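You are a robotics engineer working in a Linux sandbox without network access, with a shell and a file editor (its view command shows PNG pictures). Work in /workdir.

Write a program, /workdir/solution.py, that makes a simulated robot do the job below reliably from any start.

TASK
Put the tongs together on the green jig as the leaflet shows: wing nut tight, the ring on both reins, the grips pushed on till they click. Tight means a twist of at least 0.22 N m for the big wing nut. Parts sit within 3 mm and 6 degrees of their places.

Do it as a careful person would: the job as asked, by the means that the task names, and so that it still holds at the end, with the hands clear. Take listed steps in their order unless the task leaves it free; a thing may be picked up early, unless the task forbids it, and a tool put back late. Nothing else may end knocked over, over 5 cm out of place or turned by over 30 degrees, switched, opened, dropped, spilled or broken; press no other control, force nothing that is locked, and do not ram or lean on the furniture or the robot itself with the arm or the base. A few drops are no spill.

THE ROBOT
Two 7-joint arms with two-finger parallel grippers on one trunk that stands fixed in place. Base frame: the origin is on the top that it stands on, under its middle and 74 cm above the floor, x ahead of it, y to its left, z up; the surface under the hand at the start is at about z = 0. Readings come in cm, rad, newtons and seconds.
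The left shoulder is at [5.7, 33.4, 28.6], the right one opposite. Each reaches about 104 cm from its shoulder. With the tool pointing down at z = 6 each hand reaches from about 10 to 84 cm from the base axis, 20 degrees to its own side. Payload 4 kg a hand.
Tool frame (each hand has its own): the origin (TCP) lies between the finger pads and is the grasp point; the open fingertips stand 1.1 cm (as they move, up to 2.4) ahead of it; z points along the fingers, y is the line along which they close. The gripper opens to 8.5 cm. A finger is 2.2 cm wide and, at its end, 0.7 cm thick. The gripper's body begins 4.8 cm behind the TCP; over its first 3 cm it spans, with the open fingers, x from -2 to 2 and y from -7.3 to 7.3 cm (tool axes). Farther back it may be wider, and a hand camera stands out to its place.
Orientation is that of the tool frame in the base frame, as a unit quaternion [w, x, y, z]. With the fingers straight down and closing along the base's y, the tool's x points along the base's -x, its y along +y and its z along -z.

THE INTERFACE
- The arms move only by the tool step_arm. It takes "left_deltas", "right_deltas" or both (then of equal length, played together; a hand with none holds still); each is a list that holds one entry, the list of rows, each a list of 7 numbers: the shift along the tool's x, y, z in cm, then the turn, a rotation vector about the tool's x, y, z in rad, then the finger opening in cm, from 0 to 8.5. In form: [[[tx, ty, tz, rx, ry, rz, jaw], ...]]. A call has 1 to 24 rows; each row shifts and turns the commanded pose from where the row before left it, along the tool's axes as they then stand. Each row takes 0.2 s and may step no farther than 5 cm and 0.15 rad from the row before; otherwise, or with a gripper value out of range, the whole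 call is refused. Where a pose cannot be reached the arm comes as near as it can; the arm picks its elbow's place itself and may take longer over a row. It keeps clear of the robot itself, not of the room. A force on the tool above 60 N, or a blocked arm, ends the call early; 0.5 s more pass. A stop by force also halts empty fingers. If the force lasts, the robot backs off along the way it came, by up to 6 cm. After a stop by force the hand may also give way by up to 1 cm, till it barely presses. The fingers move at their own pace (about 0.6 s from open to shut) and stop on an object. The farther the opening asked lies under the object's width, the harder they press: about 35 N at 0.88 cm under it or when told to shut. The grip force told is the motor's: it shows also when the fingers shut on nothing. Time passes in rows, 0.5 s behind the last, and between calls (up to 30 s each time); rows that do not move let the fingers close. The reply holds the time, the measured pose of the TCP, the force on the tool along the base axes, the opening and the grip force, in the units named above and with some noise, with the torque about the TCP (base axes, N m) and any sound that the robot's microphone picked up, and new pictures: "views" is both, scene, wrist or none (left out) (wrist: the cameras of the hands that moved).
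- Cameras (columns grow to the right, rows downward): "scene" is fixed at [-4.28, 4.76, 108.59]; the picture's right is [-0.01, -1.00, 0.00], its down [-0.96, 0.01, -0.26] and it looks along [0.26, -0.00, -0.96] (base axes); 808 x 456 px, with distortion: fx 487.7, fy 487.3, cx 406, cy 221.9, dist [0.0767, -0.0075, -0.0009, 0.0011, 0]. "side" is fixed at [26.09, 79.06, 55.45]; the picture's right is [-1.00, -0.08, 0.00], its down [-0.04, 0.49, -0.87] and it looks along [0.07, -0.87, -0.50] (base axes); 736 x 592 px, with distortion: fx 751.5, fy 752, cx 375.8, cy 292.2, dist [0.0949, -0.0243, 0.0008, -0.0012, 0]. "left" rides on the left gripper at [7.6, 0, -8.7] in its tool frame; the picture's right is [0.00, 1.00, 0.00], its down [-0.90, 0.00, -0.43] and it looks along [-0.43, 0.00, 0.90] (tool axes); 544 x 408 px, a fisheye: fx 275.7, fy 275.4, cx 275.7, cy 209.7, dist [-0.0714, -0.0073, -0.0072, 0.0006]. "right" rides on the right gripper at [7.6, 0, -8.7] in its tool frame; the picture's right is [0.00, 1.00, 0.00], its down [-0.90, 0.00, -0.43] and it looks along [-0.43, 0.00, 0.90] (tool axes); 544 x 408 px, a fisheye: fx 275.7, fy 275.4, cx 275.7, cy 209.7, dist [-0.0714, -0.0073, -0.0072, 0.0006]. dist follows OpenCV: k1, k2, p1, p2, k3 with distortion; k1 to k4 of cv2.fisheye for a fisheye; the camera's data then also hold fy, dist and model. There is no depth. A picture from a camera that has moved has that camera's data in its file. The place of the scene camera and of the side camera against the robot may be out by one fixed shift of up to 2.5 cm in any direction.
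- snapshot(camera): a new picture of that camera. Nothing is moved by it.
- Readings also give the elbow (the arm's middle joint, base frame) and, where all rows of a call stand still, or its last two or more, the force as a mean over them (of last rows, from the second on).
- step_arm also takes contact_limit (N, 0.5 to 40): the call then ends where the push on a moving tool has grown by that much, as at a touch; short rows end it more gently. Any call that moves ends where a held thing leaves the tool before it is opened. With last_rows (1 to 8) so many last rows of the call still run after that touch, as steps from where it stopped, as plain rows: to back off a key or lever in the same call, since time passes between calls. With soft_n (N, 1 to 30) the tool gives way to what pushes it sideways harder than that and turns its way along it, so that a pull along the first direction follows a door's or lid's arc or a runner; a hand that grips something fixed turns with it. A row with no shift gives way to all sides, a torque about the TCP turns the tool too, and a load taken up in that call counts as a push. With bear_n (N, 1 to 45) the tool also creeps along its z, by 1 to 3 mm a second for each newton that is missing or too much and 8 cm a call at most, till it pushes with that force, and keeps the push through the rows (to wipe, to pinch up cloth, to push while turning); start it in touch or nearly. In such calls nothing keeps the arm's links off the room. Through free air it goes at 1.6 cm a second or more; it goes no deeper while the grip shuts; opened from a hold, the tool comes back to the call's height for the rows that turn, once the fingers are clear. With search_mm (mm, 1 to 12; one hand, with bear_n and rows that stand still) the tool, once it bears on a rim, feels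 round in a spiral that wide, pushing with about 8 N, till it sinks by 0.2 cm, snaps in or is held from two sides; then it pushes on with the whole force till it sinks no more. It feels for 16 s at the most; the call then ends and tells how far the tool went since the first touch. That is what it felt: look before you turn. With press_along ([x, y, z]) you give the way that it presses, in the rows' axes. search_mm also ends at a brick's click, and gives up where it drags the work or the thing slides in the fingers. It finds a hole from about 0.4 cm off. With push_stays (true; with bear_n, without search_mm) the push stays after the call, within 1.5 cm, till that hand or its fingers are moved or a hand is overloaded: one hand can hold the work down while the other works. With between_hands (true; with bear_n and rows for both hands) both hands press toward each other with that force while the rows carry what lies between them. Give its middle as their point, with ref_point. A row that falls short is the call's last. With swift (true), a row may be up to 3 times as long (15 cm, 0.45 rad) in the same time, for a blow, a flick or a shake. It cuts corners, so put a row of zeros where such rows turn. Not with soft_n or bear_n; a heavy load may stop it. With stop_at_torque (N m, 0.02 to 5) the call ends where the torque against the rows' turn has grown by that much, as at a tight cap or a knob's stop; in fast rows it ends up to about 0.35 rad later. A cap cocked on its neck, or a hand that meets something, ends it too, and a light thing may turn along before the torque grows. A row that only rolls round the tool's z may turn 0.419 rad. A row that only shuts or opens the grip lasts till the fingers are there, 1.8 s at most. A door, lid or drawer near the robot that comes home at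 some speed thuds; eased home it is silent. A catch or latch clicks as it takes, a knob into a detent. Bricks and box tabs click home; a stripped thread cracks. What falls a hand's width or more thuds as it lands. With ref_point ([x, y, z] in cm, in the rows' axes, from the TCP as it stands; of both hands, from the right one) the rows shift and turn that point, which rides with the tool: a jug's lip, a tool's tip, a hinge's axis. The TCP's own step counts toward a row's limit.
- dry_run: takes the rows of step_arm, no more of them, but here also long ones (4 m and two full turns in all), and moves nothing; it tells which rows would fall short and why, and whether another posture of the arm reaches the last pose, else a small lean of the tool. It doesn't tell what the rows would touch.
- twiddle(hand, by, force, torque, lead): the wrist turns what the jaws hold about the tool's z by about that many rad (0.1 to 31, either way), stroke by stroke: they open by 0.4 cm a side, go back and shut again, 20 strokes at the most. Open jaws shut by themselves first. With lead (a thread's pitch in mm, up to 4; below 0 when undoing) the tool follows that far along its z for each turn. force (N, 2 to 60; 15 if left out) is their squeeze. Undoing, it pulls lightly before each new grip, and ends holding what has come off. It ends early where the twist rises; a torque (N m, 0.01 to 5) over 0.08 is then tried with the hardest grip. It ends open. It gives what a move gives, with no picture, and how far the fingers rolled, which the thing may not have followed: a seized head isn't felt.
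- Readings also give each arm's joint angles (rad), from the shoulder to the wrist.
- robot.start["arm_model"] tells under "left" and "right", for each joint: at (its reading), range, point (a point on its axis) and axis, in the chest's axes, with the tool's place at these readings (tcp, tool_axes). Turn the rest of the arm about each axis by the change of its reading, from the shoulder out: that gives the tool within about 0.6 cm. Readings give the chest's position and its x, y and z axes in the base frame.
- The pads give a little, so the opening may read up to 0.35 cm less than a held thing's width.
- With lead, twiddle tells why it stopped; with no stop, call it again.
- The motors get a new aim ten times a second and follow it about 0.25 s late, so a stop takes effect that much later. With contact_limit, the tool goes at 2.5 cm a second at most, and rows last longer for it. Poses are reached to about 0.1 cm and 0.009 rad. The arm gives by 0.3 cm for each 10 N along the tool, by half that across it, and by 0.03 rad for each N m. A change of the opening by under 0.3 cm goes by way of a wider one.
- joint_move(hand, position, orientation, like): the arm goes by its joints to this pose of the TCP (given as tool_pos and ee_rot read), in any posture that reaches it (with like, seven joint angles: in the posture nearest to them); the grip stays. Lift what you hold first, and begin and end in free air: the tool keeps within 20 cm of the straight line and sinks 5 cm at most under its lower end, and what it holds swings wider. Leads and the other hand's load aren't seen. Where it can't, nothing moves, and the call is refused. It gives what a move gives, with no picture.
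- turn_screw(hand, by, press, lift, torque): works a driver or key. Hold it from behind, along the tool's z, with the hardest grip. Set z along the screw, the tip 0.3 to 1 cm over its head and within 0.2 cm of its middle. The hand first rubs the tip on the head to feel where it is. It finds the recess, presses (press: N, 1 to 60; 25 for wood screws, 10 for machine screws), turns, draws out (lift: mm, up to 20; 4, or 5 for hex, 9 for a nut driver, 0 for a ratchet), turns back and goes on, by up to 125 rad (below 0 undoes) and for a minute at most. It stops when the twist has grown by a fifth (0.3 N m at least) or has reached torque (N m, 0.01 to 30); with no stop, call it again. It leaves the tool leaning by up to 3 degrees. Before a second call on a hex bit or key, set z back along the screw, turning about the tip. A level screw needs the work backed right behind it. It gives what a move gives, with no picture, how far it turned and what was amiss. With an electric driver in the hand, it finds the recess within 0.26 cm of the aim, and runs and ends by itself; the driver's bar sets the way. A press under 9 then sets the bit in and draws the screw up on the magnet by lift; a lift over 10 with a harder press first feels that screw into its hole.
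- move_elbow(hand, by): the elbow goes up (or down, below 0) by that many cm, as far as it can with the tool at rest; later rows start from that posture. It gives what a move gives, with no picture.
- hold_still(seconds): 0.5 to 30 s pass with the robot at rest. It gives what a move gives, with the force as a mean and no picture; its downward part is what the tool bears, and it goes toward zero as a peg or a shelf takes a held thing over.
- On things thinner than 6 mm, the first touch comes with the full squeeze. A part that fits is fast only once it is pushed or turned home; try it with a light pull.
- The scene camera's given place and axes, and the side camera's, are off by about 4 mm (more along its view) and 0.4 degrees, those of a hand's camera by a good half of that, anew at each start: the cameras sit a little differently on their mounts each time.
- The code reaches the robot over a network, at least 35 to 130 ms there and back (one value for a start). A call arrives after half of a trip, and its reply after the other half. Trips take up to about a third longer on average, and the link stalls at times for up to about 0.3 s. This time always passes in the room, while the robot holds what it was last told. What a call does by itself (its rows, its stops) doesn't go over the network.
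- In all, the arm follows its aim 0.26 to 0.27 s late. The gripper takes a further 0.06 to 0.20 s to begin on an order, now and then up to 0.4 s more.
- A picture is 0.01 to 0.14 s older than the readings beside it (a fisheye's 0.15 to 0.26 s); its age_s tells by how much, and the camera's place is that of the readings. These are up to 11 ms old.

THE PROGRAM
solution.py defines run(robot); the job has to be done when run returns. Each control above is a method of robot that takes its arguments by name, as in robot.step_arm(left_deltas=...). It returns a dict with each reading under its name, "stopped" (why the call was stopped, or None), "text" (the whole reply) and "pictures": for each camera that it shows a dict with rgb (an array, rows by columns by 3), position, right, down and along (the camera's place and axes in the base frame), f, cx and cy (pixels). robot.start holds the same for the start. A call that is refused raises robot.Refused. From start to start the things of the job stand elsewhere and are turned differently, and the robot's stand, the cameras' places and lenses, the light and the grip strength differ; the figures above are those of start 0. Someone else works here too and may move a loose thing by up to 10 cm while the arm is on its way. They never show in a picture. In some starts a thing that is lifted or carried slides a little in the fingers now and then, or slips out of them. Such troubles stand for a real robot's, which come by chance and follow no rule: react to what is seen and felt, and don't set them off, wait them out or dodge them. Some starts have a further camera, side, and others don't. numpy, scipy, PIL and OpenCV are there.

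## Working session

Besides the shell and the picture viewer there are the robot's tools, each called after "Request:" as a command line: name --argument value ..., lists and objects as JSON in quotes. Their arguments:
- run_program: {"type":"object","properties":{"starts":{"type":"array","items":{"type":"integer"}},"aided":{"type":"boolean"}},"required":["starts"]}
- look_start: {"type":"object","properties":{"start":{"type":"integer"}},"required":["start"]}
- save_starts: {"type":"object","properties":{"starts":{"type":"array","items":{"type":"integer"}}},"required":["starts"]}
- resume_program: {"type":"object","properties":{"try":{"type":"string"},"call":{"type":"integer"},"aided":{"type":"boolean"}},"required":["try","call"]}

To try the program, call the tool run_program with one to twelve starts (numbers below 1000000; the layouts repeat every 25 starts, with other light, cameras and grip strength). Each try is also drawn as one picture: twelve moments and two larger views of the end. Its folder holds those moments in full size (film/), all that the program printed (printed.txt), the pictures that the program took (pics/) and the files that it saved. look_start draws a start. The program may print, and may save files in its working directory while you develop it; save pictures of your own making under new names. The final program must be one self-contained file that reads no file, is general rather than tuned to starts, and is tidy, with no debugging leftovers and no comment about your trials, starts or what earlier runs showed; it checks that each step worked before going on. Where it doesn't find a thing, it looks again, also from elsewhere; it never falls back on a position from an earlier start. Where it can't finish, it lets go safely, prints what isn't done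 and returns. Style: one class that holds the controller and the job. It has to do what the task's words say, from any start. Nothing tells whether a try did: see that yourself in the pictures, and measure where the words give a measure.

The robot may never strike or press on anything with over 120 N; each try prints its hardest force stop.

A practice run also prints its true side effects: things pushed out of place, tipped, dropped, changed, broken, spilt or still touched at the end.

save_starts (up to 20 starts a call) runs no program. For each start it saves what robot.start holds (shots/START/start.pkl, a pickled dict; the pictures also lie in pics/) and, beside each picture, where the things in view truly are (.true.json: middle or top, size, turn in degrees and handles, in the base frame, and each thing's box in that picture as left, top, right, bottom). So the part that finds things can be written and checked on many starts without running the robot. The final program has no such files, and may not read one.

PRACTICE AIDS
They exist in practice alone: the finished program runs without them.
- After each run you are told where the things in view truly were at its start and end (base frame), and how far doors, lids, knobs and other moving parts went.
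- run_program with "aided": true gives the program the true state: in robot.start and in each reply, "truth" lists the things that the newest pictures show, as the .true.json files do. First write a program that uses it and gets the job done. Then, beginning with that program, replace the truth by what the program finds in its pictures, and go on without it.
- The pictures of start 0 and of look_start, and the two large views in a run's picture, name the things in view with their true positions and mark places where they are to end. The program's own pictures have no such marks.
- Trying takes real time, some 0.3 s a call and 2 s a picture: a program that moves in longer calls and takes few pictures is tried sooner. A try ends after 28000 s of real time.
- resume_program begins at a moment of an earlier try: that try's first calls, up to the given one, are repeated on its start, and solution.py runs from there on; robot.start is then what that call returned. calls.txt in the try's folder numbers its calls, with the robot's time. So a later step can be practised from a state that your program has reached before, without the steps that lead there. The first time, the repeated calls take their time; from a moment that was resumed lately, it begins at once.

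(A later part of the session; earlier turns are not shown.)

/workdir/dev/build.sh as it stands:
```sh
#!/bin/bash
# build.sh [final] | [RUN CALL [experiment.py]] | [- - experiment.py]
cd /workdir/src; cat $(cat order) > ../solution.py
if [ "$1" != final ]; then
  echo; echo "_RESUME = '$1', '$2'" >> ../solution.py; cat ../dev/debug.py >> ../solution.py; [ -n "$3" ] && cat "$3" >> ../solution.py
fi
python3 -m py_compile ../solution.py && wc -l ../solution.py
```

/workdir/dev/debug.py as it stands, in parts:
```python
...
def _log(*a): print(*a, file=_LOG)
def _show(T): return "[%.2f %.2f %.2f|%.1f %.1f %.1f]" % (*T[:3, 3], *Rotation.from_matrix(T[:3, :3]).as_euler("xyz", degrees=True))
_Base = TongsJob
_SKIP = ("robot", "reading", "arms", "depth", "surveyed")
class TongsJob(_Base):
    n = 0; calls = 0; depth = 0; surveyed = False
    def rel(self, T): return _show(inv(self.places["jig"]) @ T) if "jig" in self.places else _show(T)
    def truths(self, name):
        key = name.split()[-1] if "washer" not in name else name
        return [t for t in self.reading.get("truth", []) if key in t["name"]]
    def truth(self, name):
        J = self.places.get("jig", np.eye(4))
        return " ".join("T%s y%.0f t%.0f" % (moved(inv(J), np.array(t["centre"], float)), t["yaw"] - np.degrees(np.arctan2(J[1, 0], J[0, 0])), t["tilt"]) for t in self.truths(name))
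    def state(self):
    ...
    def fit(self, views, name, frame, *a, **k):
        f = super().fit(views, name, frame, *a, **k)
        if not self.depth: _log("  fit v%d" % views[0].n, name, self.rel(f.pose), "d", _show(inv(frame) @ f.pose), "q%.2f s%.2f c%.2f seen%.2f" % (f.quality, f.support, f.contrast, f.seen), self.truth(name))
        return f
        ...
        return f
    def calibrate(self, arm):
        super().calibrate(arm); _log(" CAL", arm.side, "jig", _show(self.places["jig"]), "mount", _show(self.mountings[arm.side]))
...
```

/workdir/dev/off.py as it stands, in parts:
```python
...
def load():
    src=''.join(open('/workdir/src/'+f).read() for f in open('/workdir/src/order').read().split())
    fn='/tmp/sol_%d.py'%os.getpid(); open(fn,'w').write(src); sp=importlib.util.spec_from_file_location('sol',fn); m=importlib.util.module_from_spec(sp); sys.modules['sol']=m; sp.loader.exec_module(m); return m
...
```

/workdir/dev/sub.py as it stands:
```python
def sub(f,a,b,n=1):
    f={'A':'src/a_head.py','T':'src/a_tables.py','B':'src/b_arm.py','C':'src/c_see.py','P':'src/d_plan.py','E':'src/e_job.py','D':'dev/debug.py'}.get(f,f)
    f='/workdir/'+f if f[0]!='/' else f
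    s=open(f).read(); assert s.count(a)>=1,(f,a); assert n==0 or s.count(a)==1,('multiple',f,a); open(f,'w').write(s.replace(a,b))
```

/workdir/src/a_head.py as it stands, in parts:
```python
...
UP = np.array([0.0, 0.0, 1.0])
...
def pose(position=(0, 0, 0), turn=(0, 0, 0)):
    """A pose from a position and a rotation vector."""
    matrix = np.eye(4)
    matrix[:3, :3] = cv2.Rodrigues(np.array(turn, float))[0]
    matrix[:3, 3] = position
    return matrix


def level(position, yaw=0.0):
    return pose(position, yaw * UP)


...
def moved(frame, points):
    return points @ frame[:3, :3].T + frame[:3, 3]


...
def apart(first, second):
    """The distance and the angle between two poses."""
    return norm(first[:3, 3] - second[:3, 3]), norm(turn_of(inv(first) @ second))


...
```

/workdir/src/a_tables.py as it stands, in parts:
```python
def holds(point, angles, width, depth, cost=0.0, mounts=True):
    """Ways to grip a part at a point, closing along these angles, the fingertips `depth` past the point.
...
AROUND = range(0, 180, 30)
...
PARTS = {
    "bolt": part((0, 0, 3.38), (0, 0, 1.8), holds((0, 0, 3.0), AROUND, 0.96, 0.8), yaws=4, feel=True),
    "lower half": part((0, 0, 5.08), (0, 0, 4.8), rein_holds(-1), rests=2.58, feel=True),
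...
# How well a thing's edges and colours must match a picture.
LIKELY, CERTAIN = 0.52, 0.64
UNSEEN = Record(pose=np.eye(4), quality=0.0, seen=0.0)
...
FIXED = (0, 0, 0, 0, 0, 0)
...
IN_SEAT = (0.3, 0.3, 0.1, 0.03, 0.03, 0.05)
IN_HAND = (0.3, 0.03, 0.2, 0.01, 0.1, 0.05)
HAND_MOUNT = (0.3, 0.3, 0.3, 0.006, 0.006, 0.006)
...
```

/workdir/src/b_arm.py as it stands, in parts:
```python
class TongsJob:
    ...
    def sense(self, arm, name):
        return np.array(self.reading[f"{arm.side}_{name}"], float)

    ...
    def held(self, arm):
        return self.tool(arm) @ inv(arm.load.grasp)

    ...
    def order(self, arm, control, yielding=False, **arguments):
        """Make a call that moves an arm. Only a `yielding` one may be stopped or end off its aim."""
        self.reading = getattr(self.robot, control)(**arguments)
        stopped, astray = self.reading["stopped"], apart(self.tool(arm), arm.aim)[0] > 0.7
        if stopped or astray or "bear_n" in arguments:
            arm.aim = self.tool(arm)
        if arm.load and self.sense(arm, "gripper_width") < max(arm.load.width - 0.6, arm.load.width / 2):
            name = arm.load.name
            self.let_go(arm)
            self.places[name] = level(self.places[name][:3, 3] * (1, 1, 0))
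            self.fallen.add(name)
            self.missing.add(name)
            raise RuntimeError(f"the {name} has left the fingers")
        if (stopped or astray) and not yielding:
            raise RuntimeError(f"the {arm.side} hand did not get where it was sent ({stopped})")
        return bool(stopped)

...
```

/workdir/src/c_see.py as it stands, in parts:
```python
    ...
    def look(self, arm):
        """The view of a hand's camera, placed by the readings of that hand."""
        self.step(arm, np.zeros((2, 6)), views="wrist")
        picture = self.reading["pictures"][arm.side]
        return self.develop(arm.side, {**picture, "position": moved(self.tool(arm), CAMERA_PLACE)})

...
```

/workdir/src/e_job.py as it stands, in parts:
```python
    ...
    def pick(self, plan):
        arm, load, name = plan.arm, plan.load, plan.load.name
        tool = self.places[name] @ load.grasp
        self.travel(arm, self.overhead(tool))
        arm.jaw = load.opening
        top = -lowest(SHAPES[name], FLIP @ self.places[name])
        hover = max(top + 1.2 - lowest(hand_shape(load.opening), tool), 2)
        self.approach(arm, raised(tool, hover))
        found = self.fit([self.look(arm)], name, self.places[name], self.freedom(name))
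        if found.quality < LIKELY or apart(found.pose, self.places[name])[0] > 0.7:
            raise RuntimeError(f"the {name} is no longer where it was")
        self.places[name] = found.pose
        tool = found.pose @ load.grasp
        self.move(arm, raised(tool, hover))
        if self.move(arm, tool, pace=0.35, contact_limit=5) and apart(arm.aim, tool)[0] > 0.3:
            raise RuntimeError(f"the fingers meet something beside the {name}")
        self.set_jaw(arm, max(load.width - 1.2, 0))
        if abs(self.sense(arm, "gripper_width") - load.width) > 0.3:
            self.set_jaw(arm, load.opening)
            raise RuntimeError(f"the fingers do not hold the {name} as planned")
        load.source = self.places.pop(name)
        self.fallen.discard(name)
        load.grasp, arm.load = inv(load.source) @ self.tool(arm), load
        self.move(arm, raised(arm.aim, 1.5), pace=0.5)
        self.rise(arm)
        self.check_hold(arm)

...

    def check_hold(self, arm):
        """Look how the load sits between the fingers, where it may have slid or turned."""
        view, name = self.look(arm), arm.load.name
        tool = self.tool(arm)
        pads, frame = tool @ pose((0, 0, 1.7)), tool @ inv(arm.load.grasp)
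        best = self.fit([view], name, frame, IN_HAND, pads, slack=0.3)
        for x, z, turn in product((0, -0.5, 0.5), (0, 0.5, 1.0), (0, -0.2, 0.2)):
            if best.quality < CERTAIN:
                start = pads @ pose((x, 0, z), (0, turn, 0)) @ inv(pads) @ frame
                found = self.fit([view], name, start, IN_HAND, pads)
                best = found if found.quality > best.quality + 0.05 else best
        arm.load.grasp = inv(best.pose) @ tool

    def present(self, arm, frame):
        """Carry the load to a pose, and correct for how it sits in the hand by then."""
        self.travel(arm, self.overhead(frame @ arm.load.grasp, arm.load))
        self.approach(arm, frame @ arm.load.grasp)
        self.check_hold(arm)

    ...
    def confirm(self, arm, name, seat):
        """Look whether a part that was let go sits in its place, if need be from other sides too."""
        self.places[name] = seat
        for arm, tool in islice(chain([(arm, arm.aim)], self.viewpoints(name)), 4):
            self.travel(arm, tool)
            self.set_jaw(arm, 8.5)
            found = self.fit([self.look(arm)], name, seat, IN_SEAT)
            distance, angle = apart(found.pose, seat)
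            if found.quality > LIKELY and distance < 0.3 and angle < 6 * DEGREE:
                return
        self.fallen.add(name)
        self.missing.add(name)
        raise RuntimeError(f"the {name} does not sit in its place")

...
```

```bash
cd /workdir; PYTHONPATH=dev python3 - <<'E'
from sub import sub
import re
s=open('src/e_job.py').read()
a=s.index('    def check_hold'); b=s.index('    def present')
s=s[:a]+'''    def check_hold(self, arm):
        """Look how the load sits between the fingers, where it may have slid down or turned."""
        view, name = self.look(arm), arm.load.name
        tool, frame = self.tool(arm), self.held(arm)
        pads = level(moved(tool, 1.7 * UP), np.arctan2(-tool[0, 1], tool[1, 1]))
        best = self.fit([view], name, frame, FIXED)
        needed = best.quality + 0.06
        for slide, turn in product((0, 0.4, 0.8), (0, -0.15, 0.15)):
            start = pads @ pose(-slide * UP, (0, turn, 0)) @ inv(pads) @ frame
            found = self.fit([view], name, start, IN_HAND, pads, slack=0.3)
            if found.quality > needed:
                best, needed = found, found.quality + 0.03
            elif best.quality > LIKELY and slide == turn == 0:
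                break
        arm.load.grasp = inv(best.pose) @ tool

'''+s[b:]
open('src/e_job.py','w').write(s)
sub('E','''        load.source = self.places.pop(name)
''','''        load.source = self.fit([self.look(arm)], name, self.places.pop(name), CLAMPED, slack=0.2).pose
''')
sub('T','IN_HAND = (0.3, 0.03, 0.2, 0.01, 0.1, 0.05)','CLAMPED = (0.1, 0.1, 0, 0, 0, 0.02)\nIN_HAND = (0, 0.02, 0.3, 0.005, 0.08, 0.02)')
sub('T','holds((0, 0, 3.0), AROUND, 0.96, 0.8)','holds((0, 0, 2.4), AROUND, 0.96, 1.0)')
sub('E','found.quality > LIKELY and distance < 0.3 and angle','found.quality > PLAUSIBLE and distance < 0.45 and angle')
sub('T','LIKELY, CERTAIN = 0.52, 0.64','PLAUSIBLE, LIKELY, CERTAIN = 0.42, 0.52, 0.64')
sub('B','''        if arm.load and self.sense(arm, "gripper_width") < max(arm.load.width - 0.6, arm.load.width / 2):''',
'''        if arm.load and ("left the tool" in (stopped or "")
                         or self.sense(arm, "gripper_width") < max(arm.load.width - 0.6, arm.load.width / 2)):''')
sub('D','''    def calibrate(self, arm):''','''    def check_hold(self, arm):
        g = arm.load.grasp; self.depth += 1; self.fits = []
        try: super().check_hold(arm)
        finally: self.depth -= 1
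        t = self.tool(arm); T = [moved(inv(t), np.array(q["centre"], float)) for q in self.truths(arm.load.name)]; T = [(c, q["tilt"]) for c, q in zip(T, self.truths(arm.load.name)) if norm(c) < 9]
        _log("  HOLD v%d" % self.n, arm.load.name, _show(inv(arm.load.grasp) @ np.eye(4)), "SAME" if apart(g, arm.load.grasp)[0] < 1e-3 else "CHANGED " + _show(g @ inv(arm.load.grasp)), "q", np.array([f.quality for f in self.fits]), "first", _show(inv(self.fits[0].pose) @ self.fits[1].pose), "T", *T[:1])
    def calibrate(self, arm):''')
sub('D','''        if not self.depth: _log("  fit''','''        self.fits.append(f)
        if not self.depth: _log("  fit''')
sub('D','n = 0; calls = 0;','fits = []; n = 0; calls = 0;')
sub('D','"depth", "surveyed")','"depth", "surveyed", "fits")')
E
dev/build.sh 026_start2 28
```

```text
1259 ../solution.py
```

Request:
resume_program --try "026_start2" --call 28 --aided true

```text
start 2: the program ran to its end; ended at 1260 s after 328 calls; force stops 0; side effects: none; picture: runs/031_start2/film.png
truly, at the start (base frame, cm): pivot bolt middle [37.2, 20.6, 2.2], turned 15.0 degrees; grooved tong half middle [16.8, 6.5, 2.6], turned -155.0 degrees; brass washer middle [35.1, 33.2, 2.3], turned -116.0 degrees; grooved tong half middle [22.1, 4.7, 2.6], turned 87.0 degrees; steel washer middle [32.5, 27.8, 2.3], turned -116.0 degrees; rein ring middle [37.7, 13.6, 1.0], turned -170.0 degrees; big wing nut middle [34.9, -22.1, 1.1], turned -93.0 degrees; wooden grip middle [17.1, -38.4, 1.1], turned -60.0 degrees; wooden grip middle [40.1, -34.1, 1.1], turned -76.0 degrees; peg board middle [33.8, 30.5, 1.4], turned -116.0 degrees; leaflet middle [62.0, -1.1, 13.3], turned -98.0 degrees; tong rest middle [20.0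, 7.2, 1.1], turned -109.0 degrees
truly, at the end (base frame, cm): pivot bolt middle [34.4, 3.9, 5.5], turned 0.0 degrees; grooved tong half middle [33.9, -4.2, 5.1], turned -92.0 degrees; brass washer middle [35.1, 33.2, 2.3], turned -116.0 degrees; grooved tong half middle [22.1, 4.7, 2.6], turned 26.0 degrees; steel washer middle [32.5, 27.8, 2.3], turned -116.0 degrees; rein ring middle [37.7, 13.6, 1.0], turned -170.0 degrees; big wing nut middle [34.9, -22.1, 1.1], turned -93.0 degrees; wooden grip middle [17.1, -38.4, 1.1], turned -60.0 degrees; wooden grip middle [40.1, -34.1, 1.1], turned -76.0 degrees; peg board middle [33.8, 30.5, 1.4], turned -116.0 degrees
Trying again: there is no way to take the brass washer.
Trying again: there is no way to take the brass washer.
Trying again: the brass washer is no longer where it was.
Trying again: there is no way to take the brass washer.
Trying again: there is no way to take the brass washer.
Giving up: the brass washer is no longer where it was. Not in place: brass washer, upper half, steel washer, wing nut, ring, first grip, second grip.
```

```bash
cd /workdir; cut -c1-230 runs/031_start2/log.txt | sed -n '/STEP mount bolt/,$p' | head -135
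```

```text
STEP mount bolt call 28 t 113 real 2 cpu 2
   #29 l join  [-16.50 2.63 12.39|0.1 0.1 90.0] e [-0.01 -0.   -0.01] F [ 0.1 -0.5 -0.5] Tz 0.0 w 8.5 g0  
   #30 l step2  [-16.51 2.64 12.39|0.1 0.1 90.0] e [-0.    0.01 -0.01] F [-0.5  0.4 -0.3] Tz 0.03 w 8.5 g0  
   #31 l step2  [-16.51 2.63 12.39|0.1 0.1 90.0] e [-0.01  0.01 -0.01] F [-0.4 -0.4  0.2] Tz 0.0 w 8.5 g0  
  fit v1 bolt [-16.54 2.69 0.00|0.0 0.0 104.4] d [0.07 0.02 0.00|0.0 0.0 -4.8] q0.71 s0.77 c0.58 seen0.96 T[-16.58   2.67   2.2 ] y105 t0
  spot v1 bolt r2 [-16.54 2.70 0.00|0.0 0.0 104.6] q0.71 seen0.96 T[-16.58   2.67   2.2 ] y105 t0
  fit v1 upper half [-8.71 -10.36 2.58|0.0 0.0 -19.0] d [-0.09 -0.04 0.00|0.0 0.0 -0.6] q0.65 s0.67 c0.61 seen0.57 T[ -2.48 -17.73   2.6 ] y-65 t90 T[ -0.68 -12.44   2.6 ] y177 t90
  fit v1 ring [-9.59 3.24 1.00|0.0 0.0 100.6] d [0.03 0.02 0.00|0.0 0.0 0.3] q0.62 s0.65 c0.56 seen1.00 T[-9.58  3.17  1.  ] y-80 t0
  spot v1 ring r2 [-9.59 3.23 1.00|0.0 0.0 100.6] q0.62 seen1.00 T[-9.58  3.17  1.  ] y-80 t0
  spot v1 ring r13 [-9.59 3.23 1.00|0.0 0.0 100.6] q0.62 seen1.00 T[-9.58  3.17  1.  ] y-80 t0
 PICK bolt left cost 0.1 open 2.5 grasp [0.00 0.00 3.80|0.0 0.0 -0.0] goal [0.00 -0.00 3.38|0.0 0.0 90.0]
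   #32 l join  [-16.52 2.67 12.41|0.1 0.1 104.5] e [-0.03 -0.02  0.03] F [-0.1  0.4 -0.3] Tz -0.02 w 8.5 g0  
   #33 l step10 cont=6 [-16.60 2.70 7.82|0.1 0.1 104.5] e [ 0.    0.06 -0.04] F [0.3 0.4 0.7] Tz 0.04 w 2.48 g0  
   #34 l step2  [-16.61 2.71 7.85|0.1 0.1 104.5] e [ 0.01  0.07 -0.01] F [-0.3 -0.2 -0.3] Tz -0.02 w 2.48 g0  
  fit v2 bolt [-16.54 2.70 0.00|0.0 0.0 105.6] d [-0.00 -0.00 0.00|0.0 0.0 1.0] q0.68 s0.76 c0.49 seen0.95 T[-16.58   2.67   2.2 ] y105 t0
   #35 l step1  [-16.61 2.70 7.84|0.1 0.1 105.5] e [ 0.    0.07 -0.02] F [-0.6 -0.3 -0.5] Tz -0.02 w 2.48 g0  
   #36 l step12 cont=5 [-16.54 2.72 3.76|0.1 0.1 105.5] e [ 0.02 -0.   -0.04] F [ 0.6 -0.9  0.1] Tz -0.04 w 2.48 g0  
   #37 l step2  [-16.54 2.72 3.77|0.1 0.1 105.5] e [ 0.02 -0.   -0.03] F [ 0.4 -0.8  0.5] Tz -0.01 w 0.95 g33  
   #38 l step2  [-16.54 2.72 3.77|0.1 0.1 105.5] e [ 0.02 -0.   -0.03] F [-0.3 -0.1 -0.4] Tz 0.0 w 0.95 g33  
  fit v3 bolt [-16.54 2.70 0.00|0.0 0.0 105.8] d [0.00 0.00 0.00|0.0 0.0 0.2] q0.60 s0.72 c0.30 seen0.34 T[-16.58   2.67   2.2 ] y105 t0
   #39 l step4  [-16.52 2.72 5.26|0.1 0.1 105.5] e [ 0.02 -0.02 -0.04] F [ 0.4  0.6 -1. ] Tz -0.02 w 0.95 g33 held [-16.52 2.70 1.49|0.0 0.0 105.8] 
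   #40 l step6  [-16.60 2.65 13.79|0.1 0.1 105.5] e [-0.05  0.06  0.02] F [ 0.5  0.1 -0.1] Tz -0.03 w 0.95 g32 held [-16.60 2.63 10.02|0.0 0.0 105.8] 
   #41 l step2  [-16.59 2.65 13.75|0.1 0.1 105.5] e [-0.05  0.05 -0.02] F [ 0.2  0.9 -1.1] Tz 0.03 w 0.95 g32 held [-16.59 2.63 9.98|0.0 0.0 105.8] 
  HOLD v4 bolt [-0.04 0.00 3.85|179.9 1.4 179.7] CHANGED [0.05 -0.00 -0.08|-0.0 -1.3 0.0] q [0.58 0.69 0.7  0.69 0.7  0.55 0.4  0.42 0.42 0.4 ] first [0.05 -0.00 -0.08|-0.0 -1.3 0.0] T (array([0.08, 0.01, 1.65]), 0)
   #42 l join  [0.09 0.01 13.82|-0.0 1.3 89.6] e [-0.04 -0.08 -0.03] F [ 0.5 -0.3  0.2] Tz 0.01 w 0.95 g33 held [0.09 -0.03 9.97|-0.1 -0.2 90.0] 
   #43 l step10 cont=6 [0.03 -0.01 8.93|-0.0 1.3 89.6] e [-0.06 -0.02 -0.1 ] F [ 0.3  0.1 -0.6] Tz -0.02 w 0.95 g32 held [0.03 -0.05 5.08|-0.1 -0.2 90.0] 
   #44 l step2  [0.02 -0.01 8.93|-0.0 1.3 89.6] e [-0.06 -0.01 -0.1 ] F [-0.2  0.5 -0.7] Tz 0.03 w 0.95 g33 held [0.02 -0.05 5.08|-0.1 -0.2 90.0] 
  HOLD v5 bolt [-0.04 0.00 3.85|179.9 1.4 179.7] SAME q [0.7  0.69] first [-0.02 0.01 -0.01|-0.0 0.4 0.1] T (array([-0.01, -0.  ,  1.63]), 1)
   #45 l step1  [0.02 -0.01 8.93|-0.0 1.3 89.6] e [-0.06 -0.01 -0.1 ] F [-0.7  0.1 -0.2] Tz 0.04 w 0.95 g33 held [0.02 -0.05 5.08|-0.1 -0.2 90.0] 
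   #46 l step11 cont=4 [-0.01 0.02 7.13|-0.0 1.3 89.6] e [-0.03  0.02  0.2 ] F [-0.2 -0.9  0.5] Tz 0.02 w 0.95 g33 held [-0.01 -0.02 3.28|-0.1 -0.2 90.0] the force on the tool changed by as much as was asked; the commanded p
   #47 l step2  [-0.01 0.02 7.12|-0.0 1.3 89.6] e [ 0.    0.   -0.01] F [ 0.8 -0.1 -0.8] Tz -0.01 w 1.75 g0  
   #48 l step4  [-0.04 0.07 12.40|-0.1 1.1 89.6] e [ 0.05  0.03 -0.01] F [ 0.5  0.5 -0.1] Tz -0.02 w 1.75 g0  
   #49 l step2  [-0.01 0.06 12.39|-0.0 1.3 89.6] e [ 0.04  0.   -0.02] F [-0.2  0.   0. ] Tz 0.03 w 8.54 g0  
   #50 l step2  [-0.01 0.06 12.39|-0.0 1.3 89.6] e [ 0.04  0.   -0.02] F [-0.1  0.2 -0.1] Tz -0.01 w 8.54 g0  
  fit v6 bolt [-0.13 -0.30 3.38|1.3 1.7 90.5] d [-0.30 0.13 0.00|1.3 1.7 0.5] q0.52 s0.64 c0.26 seen0.83 T[-0.08 -0.14  5.5 ] y90 t0
STEP mount lower half call 50 t 162 real 60 cpu 11
   #51 l join  [-6.47 -17.43 12.56|-0.1 -0.1 90.1] e [-0.06  0.03 -0.02] F [-0.9  0.3 -0.3] Tz 0.0 w 8.54 g0  
   #52 l step2  [-6.44 -17.41 12.55|0.0 0.0 90.1] e [-0.04 -0.   -0.03] F [-0.4 -0.6  0.6] Tz 0.02 w 8.54 g0  
   #53 l step2  [-6.44 -17.41 12.55|0.0 0.0 90.1] e [-0.04 -0.   -0.03] F [0.3 0.  0.5] Tz 0.0 w 8.54 g0  
  fit v7 lower half [-9.99 -14.61 2.58|0.0 0.0 -18.5] d [0.06 -0.07 0.00|0.0 0.0 0.1] q0.56 s0.58 c0.50 seen0.81 T[ -2.48 -17.73   2.6 ] y-65 t90 T[ -0.68 -12.44   2.6 ] y177 t90
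  spot v7 lower half r2 [-9.99 -14.61 2.58|0.0 0.0 -18.5] q0.56 seen0.81 T[ -2.48 -17.73   2.6 ] y-65 t90 T[ -0.68 -12.44   2.6 ] y177 t90
  spot v7 lower half r13 [-9.99 -14.61 2.58|0.0 0.0 -18.5] q0.56 seen0.81 T[ -2.48 -17.73   2.6 ] y-65 t90 T[ -0.68 -12.44   2.6 ] y177 t90
  fit v7 upper half [-8.60 -10.45 2.58|0.0 0.0 -18.6] d [0.14 -0.05 0.00|0.0 0.0 0.4] q0.62 s0.64 c0.56 seen0.77 T[ -2.48 -17.73   2.6 ] y-65 t90 T[ -0.68 -12.44   2.6 ] y177 t90
  spot v7 upper half r2 [-8.60 -10.45 2.58|0.0 0.0 -18.6] q0.62 seen0.77 T[ -2.48 -17.73   2.6 ] y-65 t90 T[ -0.68 -12.44   2.6 ] y177 t90
  spot v7 upper half r13 [-8.60 -10.45 2.58|0.0 0.0 -18.6] q0.62 seen0.77 T[ -2.48 -17.73   2.6 ] y-65 t90 T[ -0.68 -12.44   2.6 ] y177 t90
  fit v7 peg board [5.06 -16.04 0.00|0.0 0.0 -108.3] d [-0.53 0.23 0.00|0.0 0.0 -0.9] q0.12 s0.17 c-0.00 seen0.20 T[-26.48  -0.73   1.4 ] y-26 t0
  fit v7 brass washer [7.55 -13.03 2.20|0.0 0.0 77.0] d [-0.16 -0.24 0.00|0.0 0.0 -12.0] q0.17 s0.23 c0.02 seen0.52 T[-29.18   0.57   2.3 ] y-26 t0
  spot v7 brass washer r2 [5.62 -13.20 2.20|0.0 0.0 93.4] q0.24 seen0.59 T[-29.18   0.57   2.3 ] y-26 t0
  spot v7 brass washer r13 [5.57 -22.99 2.20|0.0 0.0 89.7] q0.30 seen0.59 T[-29.18   0.57   2.3 ] y-26 t0
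  fit v7 steel washer [9.36 -13.41 2.20|0.0 0.0 80.0] d [-0.14 -0.52 0.00|0.0 0.0 -7.4] q0.42 s0.55 c0.12 seen0.51 T[-23.78  -2.03   2.3 ] y-26 t0
  spot v7 steel washer r2 [10.06 -13.82 2.20|0.0 0.0 97.0] q0.31 seen0.54 T[-23.78  -2.03   2.3 ] y-26 t0
  spot v7 steel washer r13 [-4.01 -6.08 2.20|0.0 0.0 80.8] q0.37 seen0.87 T[-23.78  -2.03   2.3 ] y-26 t0
 PICK lower half right cost 0.2 open 2.7 grasp [4.30 -1.56 1.50|0.0 0.0 -16.0] goal [0.00 -0.00 5.08|0.0 0.0 0.0]
   #54 l join  [-39.00 0.46 30.00|0.1 0.0 -90.0] e [-0.01  0.02  0.  ] F [-0.2  0.4  0.3] Tz -0.01 w 8.54 g0  
   #55 r join  [-6.43 -17.43 12.37|-0.1 0.1 -34.5] e [ 0.02  0.02 -0.01] F [-0.2  0.4 -0.2] Tz -0.01 w 8.51 g0  
   #56 r step11 cont=6 [-6.43 -17.44 7.07|-0.1 -0.1 -34.5] e [ 0.01  0.02 -0.02] F [ 0.5 -0.2 -0.5] Tz 0.02 w 2.76 g0  
   #57 r step2  [-6.43 -17.42 7.09|-0.1 -0.1 -34.6] e [ 0.03  0.02 -0.  ] F [0.  0.1 0.2] Tz -0.01 w 2.76 g0  
  fit v8 lower half [-10.04 -14.55 2.58|0.0 0.0 -18.4] d [-0.06 0.04 0.00|0.0 0.0 0.1] q0.57 s0.59 c0.52 seen0.66 T[ -2.48 -17.73   2.6 ] y-65 t90 T[ -0.68 -12.44   2.6 ] y177 t90
   #58 r step1  [-6.43 -17.42 7.09|-0.1 -0.1 -34.6] e [-0.03 -0.02 -0.  ] F [-0.5 -1.   0.3] Tz -0.01 w 2.76 g0  
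   #59 r step9 cont=5 [-6.42 -17.41 4.06|-0.1 -0.1 -34.6] e [-0.02 -0.03 -0.02] F [ 0.3  0.7 -0.3] Tz -0.02 w 2.76 g0  
   #60 r step2  [-6.43 -17.41 4.06|-0.1 -0.1 -34.5] e [-0.02 -0.02 -0.02] F [0.1 0.6 0.5] Tz 0.05 w 1.17 g33  
   #61 r step2  [-6.43 -17.42 4.05|-0.1 0.1 -34.6] e [-0.03 -0.02 -0.03] F [-0.6 -0.4  2.4] Tz 0.06 w 1.17 g32  
  fit v9 lower half [-10.04 -14.52 2.58|0.0 0.0 -18.5] d [-0.01 0.03 0.00|0.0 0.0 -0.2] q0.48 s0.54 c0.35 seen0.47 T[ -2.48 -17.83   2.6 ] y66 t90 T[ -0.68 -12.44   2.6 ] y218 t90
   #62 r step4  [-6.44 -17.43 5.58|-0.1 -0.1 -34.6] e [-0.04 -0.01 -0.  ] F [-0.4  0.2 -3.3] Tz 0.01 w 1.17 g33 held [-10.04 -14.53 4.10|0.0 -0.2 -18.5] 
   #63 r step5  [-6.38 -17.30 12.56|-0.1 -0.1 -34.6] e [ 0.09 -0.07  0.09] F [-0.9  0.  -3.7] Tz -0.02 w 1.17 g33 held [-9.98 -14.40 11.08|0.0 -0.2 -18.5] 
   #64 r step2  [-6.42 -17.28 12.51|-0.1 -0.1 -34.6] e [ 0.11 -0.03  0.04] F [ 0.  -0.2 -2.2] Tz 0.0 w 1.17 g33 held [-10.02 -14.38 11.03|0.0 -0.2 -18.5] 
  HOLD v10 lower half [4.62 0.35 1.47|-179.9 0.1 163.9] SAME q [0.58 0.59] first [-0.00 -0.00 -0.01|-0.2 -0.3 -0.0] T (array([-3.44,  1.95,  1.41]), 90)
   #65 r join  [4.36 -1.62 12.52|-0.2 -0.0 -16.4] e [-0.01 -0.02  0.05] F [-0.2 -1.1 -3. ] Tz -0.01 w 1.17 g33 held [0.03 0.02 11.04|-0.1 -0.1 -0.4] 
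   #66 r step3 cont=6 [4.31 -1.65 11.21|-0.2 -0.0 -15.9] e [-0.04  0.03 -0.14] F [ 0.  -0.5 -1.5] Tz 0.01 w 1.17 g33 held [-0.04 -0.05 9.73|-0.1 -0.1 0.2] 
   #67 r step2  [4.31 -1.64 11.26|-0.2 -0.0 -15.9] e [-0.03  0.03 -0.09] F [ 0.4  1.1 -2.3] Tz 0.0 w 1.17 g33 held [-0.04 -0.04 9.78|-0.1 -0.1 0.2] 
  HOLD v11 lower half [4.62 0.35 1.47|-179.9 0.1 163.9] SAME q [0.53 0.54] first [0.00 0.01 0.04|-0.2 -0.0 -0.0] T (array([-3.52,  1.94,  1.46]), 90)
   #68 r step1  [4.31 -1.64 11.25|-0.2 -0.0 -15.9] e [-0.03  0.03 -0.1 ] F [ 0.5  0.1 -3. ] Tz -0.02 w 1.17 g33 held [-0.04 -0.04 9.77|-0.1 -0.1 0.2] 
   #69 r step13 cont=4 [4.28 -1.59 8.77|-0.2 -0.0 -15.9] e [ 0.02  0.06 -0.03] F [ 0.5  0.1 -3.2] Tz 0.03 w 1.17 g32 held [-0.07 0.01 7.29|-0.1 -0.1 0.2] 
   #70 r step13 cont=4 [4.40 -1.62 6.51|-0.2 -0.0 -15.9] e [-0.01 -0.06  0.26] F [-0.2 -0.6 -3.5] Tz 0.06 w 1.17 g33 held [0.05 -0.02 5.03|-0.1 -0.1 0.2] the force on the tool changed by as much as was asked; the commanded p
   #71 r step2  [4.39 -1.61 6.52|-0.2 -0.0 -15.9] e [0.01 0.01 0.01] F [-0.4 -0.4 -0.6] Tz -0.03 w 1.9 g0  
   #72 r step4  [4.30 -1.59 12.44|-0.1 0.1 -15.9] e [0.03 0.1  0.06] F [-0.4 -0.2  0.2] Tz 0.04 w 1.9 g0  
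   #73 r step2  [4.30 -1.65 12.40|-0.2 -0.0 -15.9] e [-0.03  0.1   0.02] F [0.  0.  0.2] Tz -0.03 w 8.53 g0  
   #74 r step2  [4.30 -1.65 12.40|-0.2 -0.0 -15.9] e [-0.03  0.1   0.02] F [ 0.  -0.9  0.7] Tz 0.0 w 8.53 g0  
  fit v12 lower half [0.04 -0.04 4.87|-0.9 0.1 -0.0] d [0.04 -0.04 -0.21|-0.9 0.1 -0.0] q0.62 s0.65 c0.56 seen0.75 T[ 8.22 -0.64  5.1 ] y-2 t90 T[ -0.68 -12.44   2.6 ] y116 t90
STEP mount brass washer call 74 t 223 real 135 cpu 25
   #75 r join  [7.37 -12.82 12.42|0.2 -0.1 90.1] e [ 0.04 -0.05  0.04] F [0.3 0.7 0.1] Tz 0.01 w 8.53 g0  
   #76 r step2  [7.37 -12.84 12.40|0.1 -0.1 90.1] e [ 0.02 -0.05  0.02] F [-0.2 -0.2  0.1] Tz 0.02 w 8.53 g0  
   #77 r step2  [7.37 -12.83 12.40|0.1 -0.1 90.1] e [ 0.03 -0.05  0.02] F [-0.2  0.3 -0.1] Tz 0.0 w 8.53 g0  
  fit v13 brass washer [6.82 -12.90 2.20|0.0 0.0 90.7] d [-0.06 0.50 0.00|0.0 0.0 1.7] q0.17 s0.25 c-0.00 seen0.57 T[-29.18   0.57   2.3 ] y-26 t0
  spot v13 brass washer r2 [6.07 -12.82 2.20|0.0 0.0 87.2] q0.13 seen0.57 T[-29.18   0.57   2.3 ] y-26 t0
  spot v13 brass washer r13 [9.12 0.24 2.20|0.0 0.0 95.4] q0.16 seen0.49 T[-29.18   0.57   2.3 ] y-26 t0
   #78 r join  [7.35 -12.82 12.37|-0.3 0.0 -134.8] e [ 0.04 -0.03 -0.01] F [-0.8  0.1 -0.5] Tz 0.01 w 8.53 g0  
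   #79 r step2  [7.35 -12.82 12.37|-0.3 0.0 -134.8] e [ 0.04 -0.03 -0.01] F [0.4 0.5 0.1] Tz -0.01 w 8.53 g0  
   #80 r step2  [7.35 -12.82 12.37|-0.3 0.0 -134.8] e [ 0.04 -0.03 -0.01] F [-0.6 -0.9  0.5] Tz 0.03 w 8.53 g0  
  fit v14 brass washer [7.67 -12.50 2.20|0.0 0.0 89.0] d [0.36 -0.34 0.00|0.0 0.0 -0.0] q0.26 s0.36 c0.02 seen0.64 T[-29.18   0.57   2.3 ] y-26 t0
  spot v14 brass washer r2 [7.75 -13.52 2.20|0.0 0.0 88.3] q0.13 seen0.49 T[-29.18   0.57   2.3 ] y-26 t0
  spot v14 brass washer r13 [6.68 -1.54 2.20|0.0 0.0 94.0] q0.10 seen0.52 T[-29.18   0.57   2.3 ] y-26 t0
   #81 r join  [47.06 0.47 29.97|-0.2 -0.1 -90.2] e [ 0.01 -0.04 -0.03] F [ 0.6  0.2 -0.1] Tz -0.01 w 8.53 g0  
  spot v15 brass washer r6 [9.71 -13.07 2.20|0.0 0.0 82.0] q0.18 seen0.51 T[-29.18   0.57   2.3 ] y-26 t0
   #83 r join  [47.06 0.47 29.97|-0.2 -0.1 -90.2] e [ 0.01 -0.04 -0.03] F [-0.4  0.2  0.6] Tz 0.0 w 8.53 g0  
   #84 r step2  [47.05 0.47 29.97|-0.2 -0.1 -90.2] e [ 0.01 -0.03 -0.03] F [-0.6  0.   0.5] Tz 0.01 w 8.53 g0  
  spot v16 brass washer r6 [11.54 -12.40 2.20|0.0 0.0 94.7] q0.47 seen0.87 T[-29.18   0.57   2.3 ] y-26 t0
   #85 l join  [-38.99 0.48 30.02|0.1 0.0 -90.0] e [0.01 0.01 0.02] F [-0.1  0.5 -0.6] Tz -0.01 w 8.54 g0  
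   #86 l step2  [-38.99 0.48 30.02|0.1 0.0 -90.0] e [0.01 0.01 0.02] F [-0.3  0.7 -0.5] Tz 0.01 w 8.54 g0  
  spot v17 brass washer r6 [7.25 -12.88 2.20|0.0 0.0 90.2] q0.49 seen0.62 T[-29.18   0.57   2.3 ] y-26 t0
   #87 r join  [21.97 3.50 30.00|-0.2 -0.1 -90.1] e [0.04 0.05 0.  ] F [ 0.1  0.6 -0.2] Tz 0.01 w 8.53 g0  
   #88 r step2  [22.01 3.50 30.00|-0.2 -0.1 -90.2] e [0.04 0.01 0.  ] F [-0.6  0.1  1.2] Tz 0.02 w 8.53 g0  
  spot v18 brass washer r6 [9.90 -14.54 2.20|0.0 0.0 93.4] q0.27 seen0.51 T[-29.18   0.57   2.3 ] y-26 t0
   #89 r join  [47.01 0.42 30.02|-0.1 0.1 -90.0] e [-0.04  0.01  0.02] F [ 0.5 -0.5  0.1] Tz 0.0 w 8.53 g0  
   #90 l join  [-13.93 3.44 29.99|-0.2 -0.1 -89.9] e [-0.03 -0.05 -0.01] F [ 0.4 -0.1 -0.6] Tz -0.04 w 8.54 g0  
   #91 l step2  [-13.96 3.45 30.01|-0.2 0.0 -89.9] e [-0.02 -0.02  0.01] F [ 0.3  0.  -0.6] Tz 0.01 w 8.54 g0  
  spot v19 brass washer r6 [8.90 -12.04 2.20|0.0 0.0 93.4] q0.30 seen0.85 T[-29.18   0.57   2.3 ] y-26 t0
   #92 l join  [-38.98 0.44 30.00|0.0 0.2 -90.0] e [-0.03  0.    0.  ] F [-0.3  0.6  0.1] Tz -0.02 w 8.54 g0  
   #93 r join  [18.04 -12.52 30.00|0.1 -0.1 -89.9] e [ 0.02 -0.02  0.  ] F [ 0.1  0.  -0.2] Tz -0.01 w 8.53 g0  
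   #94 r step2  [18.03 -12.52 30.00|0.1 -0.1 -90.0] e [ 0.02 -0.01  0.  ] F [ 0.6 -0.6 -0.5] Tz -0.01 w 8.53 g0  
  spot v20 brass washer r6 [0.69 -10.18 2.20|0.0 0.0 92.9] q0.32 seen0.62 T[-29.18   0.57   2.3 ] y-26 t0
   #95 r join  [47.07 0.47 30.03|-0.1 -0.1 -90.1] e [ 0.01 -0.05  0.03] F [ 0.2  0.5 -0.2] Tz 0.03 w 8.53 g0  
   #96 l join  [-10.03 -12.54 29.96|-0.1 0.3 -90.0] e [-0.01  0.05 -0.04] F [ 0.7 -0.2 -0.4] Tz -0.05 w 8.54 g0  
   #97 l step2  [-10.02 -12.53 29.97|0.0 0.2 -90.0] e [ 0.    0.04 -0.03] F [ 0.1 -0.2 -0.6] Tz 0.0 w 8.54 g0  
  spot v21 brass washer r6 [8.90 -13.12 2.20|0.0 0.0 97.6] q0.37 seen0.65 T[-29.18   0.57   2.3 ] y-26 t0
   #98 l join  [-38.98 0.46 29.96|0.1 0.1 -89.8] e [-0.01  0.   -0.04] F [-0.6 -0.4 -0.2] Tz -0.01 w 8.54 g0  
   #99 r join  [38.02 11.43 29.96|0.0 -0.2 -90.2] e [-0.03  0.   -0.04] F [ 1.  -1.1  0.8] Tz -0.01 w 8.53 g0  
   #100 r step2  [38.02 11.43 29.96|0.0 -0.2 -90.2] e [-0.03  0.   -0.04] F [-1.   0.2  0.3] Tz -0.01 w 8.53 g0  
  spot v22 brass washer r6 [5.70 -13.33 2.20|0.0 0.0 90.5] q0.56 seen0.27 T[-29.18   0.57   2.3 ] y-26 t0
   #101 r join  [5.71 -13.31 12.40|-0.2 -0.1 89.9] e [ 0.02 -0.01  0.02] F [0.3 0.3 0.4] Tz -0.03 w 8.53 g0  
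   #102 r step2  [5.69 -13.32 12.37|-0.2 -0.1 89.9] e [ 0.01  0.01 -0.01] F [-0.8  0.7  0.6] Tz 0.02 w 8.53 g0  
   #103 r step2  [5.69 -13.31 12.38|-0.2 -0.1 89.9] e [ 0.02  0.01 -0.  ] F [-0.4  0.9  0.9] Tz -0.03 w 8.53 g0  
  fit v23 brass washer [5.83 -13.16 2.20|0.0 0.0 90.1] d [0.17 -0.13 0.00|0.0 0.0 -0.5] q0.11 s0.16 c0.00 seen0.62 T[-29.18   0.57   2.3 ] y-26 t0
  spot v23 brass washer r2 [3.72 -11.86 2.20|0.0 0.0 83.1] q0.23 seen0.56 T[-29.18   0.57   2.3 ] y-26 t0
  spot v23 brass washer r13 [-3.38 -8.27 2.20|0.0 0.0 95.6] q0.20 seen0.47 T[-29.18   0.57   2.3 ] y-26 t0
   #104 r join  [5.72 -13.32 12.40|-0.1 0.1 -134.7] e [ 0.01 -0.02  0.02] F [-0.4 -0.3 -0.3] Tz -0.03 w 8.53 g0  
   #105 r step2  [5.72 -13.32 12.40|-0.3 0.0 -135.2] e [ 0.01 -0.02  0.02] F [ 0.1  0.6 -0.8] Tz 0.03 w 8.53 g0  
   #106 r step2  [5.72 -13.32 12.40|-0.3 0.0 -135.2] e [ 0.01 -0.02  0.02] F [-0.1  0.5  0.3] Tz 0.0 w 8.53 g0  
  fit v24 brass washer [6.10 -13.04 2.20|0.0 0.0 89.5] d [0.28 -0.40 0.00|0.0 0.0 -1.0] q0.10 s0.14 c0.00 seen0.58 T[-29.18   0.57   2.3 ] y-26 t0
  spot v24 brass washer r2 [7.78 -13.55 2.20|0.0 0.0 88.1] q0.13 seen0.51 T[-29.18   0.57   2.3 ] y-26 t0
  spot v24 brass washer r13 [3.04 -11.08 2.20|0.0 0.0 92.5] q0.28 seen0.59 T[-29.18   0.57   2.3 ] y-26 t0
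   #107 r join  [47.04 0.48 30.02|0.0 0.0 -89.8] e [ 0.02 -0.02  0.02] F [-0.2 -0.5  0. ] Tz -0.01 w 8.53 g0  
  spot v25 brass washer r6 [2.18 -11.25 2.20|0.0 0.0 92.1] q0.19 seen0.57 T[-29.18   0.57   2.3 ] y-26 t0
   #109 r join  [47.03 0.47 30.01|-0.0 -0.1 -89.8] e [ 0.01 -0.01  0.01] F [0.4 1.  0.4] Tz 0.03 w 8.53 g0  
   #110 r step2  [47.03 0.47 30.01|-0.0 -0.1 -89.8] e [ 0.01 -0.01  0.01] F [ 0.6 -0.2 -0.2] Tz 0.02 w 8.53 g0  
```

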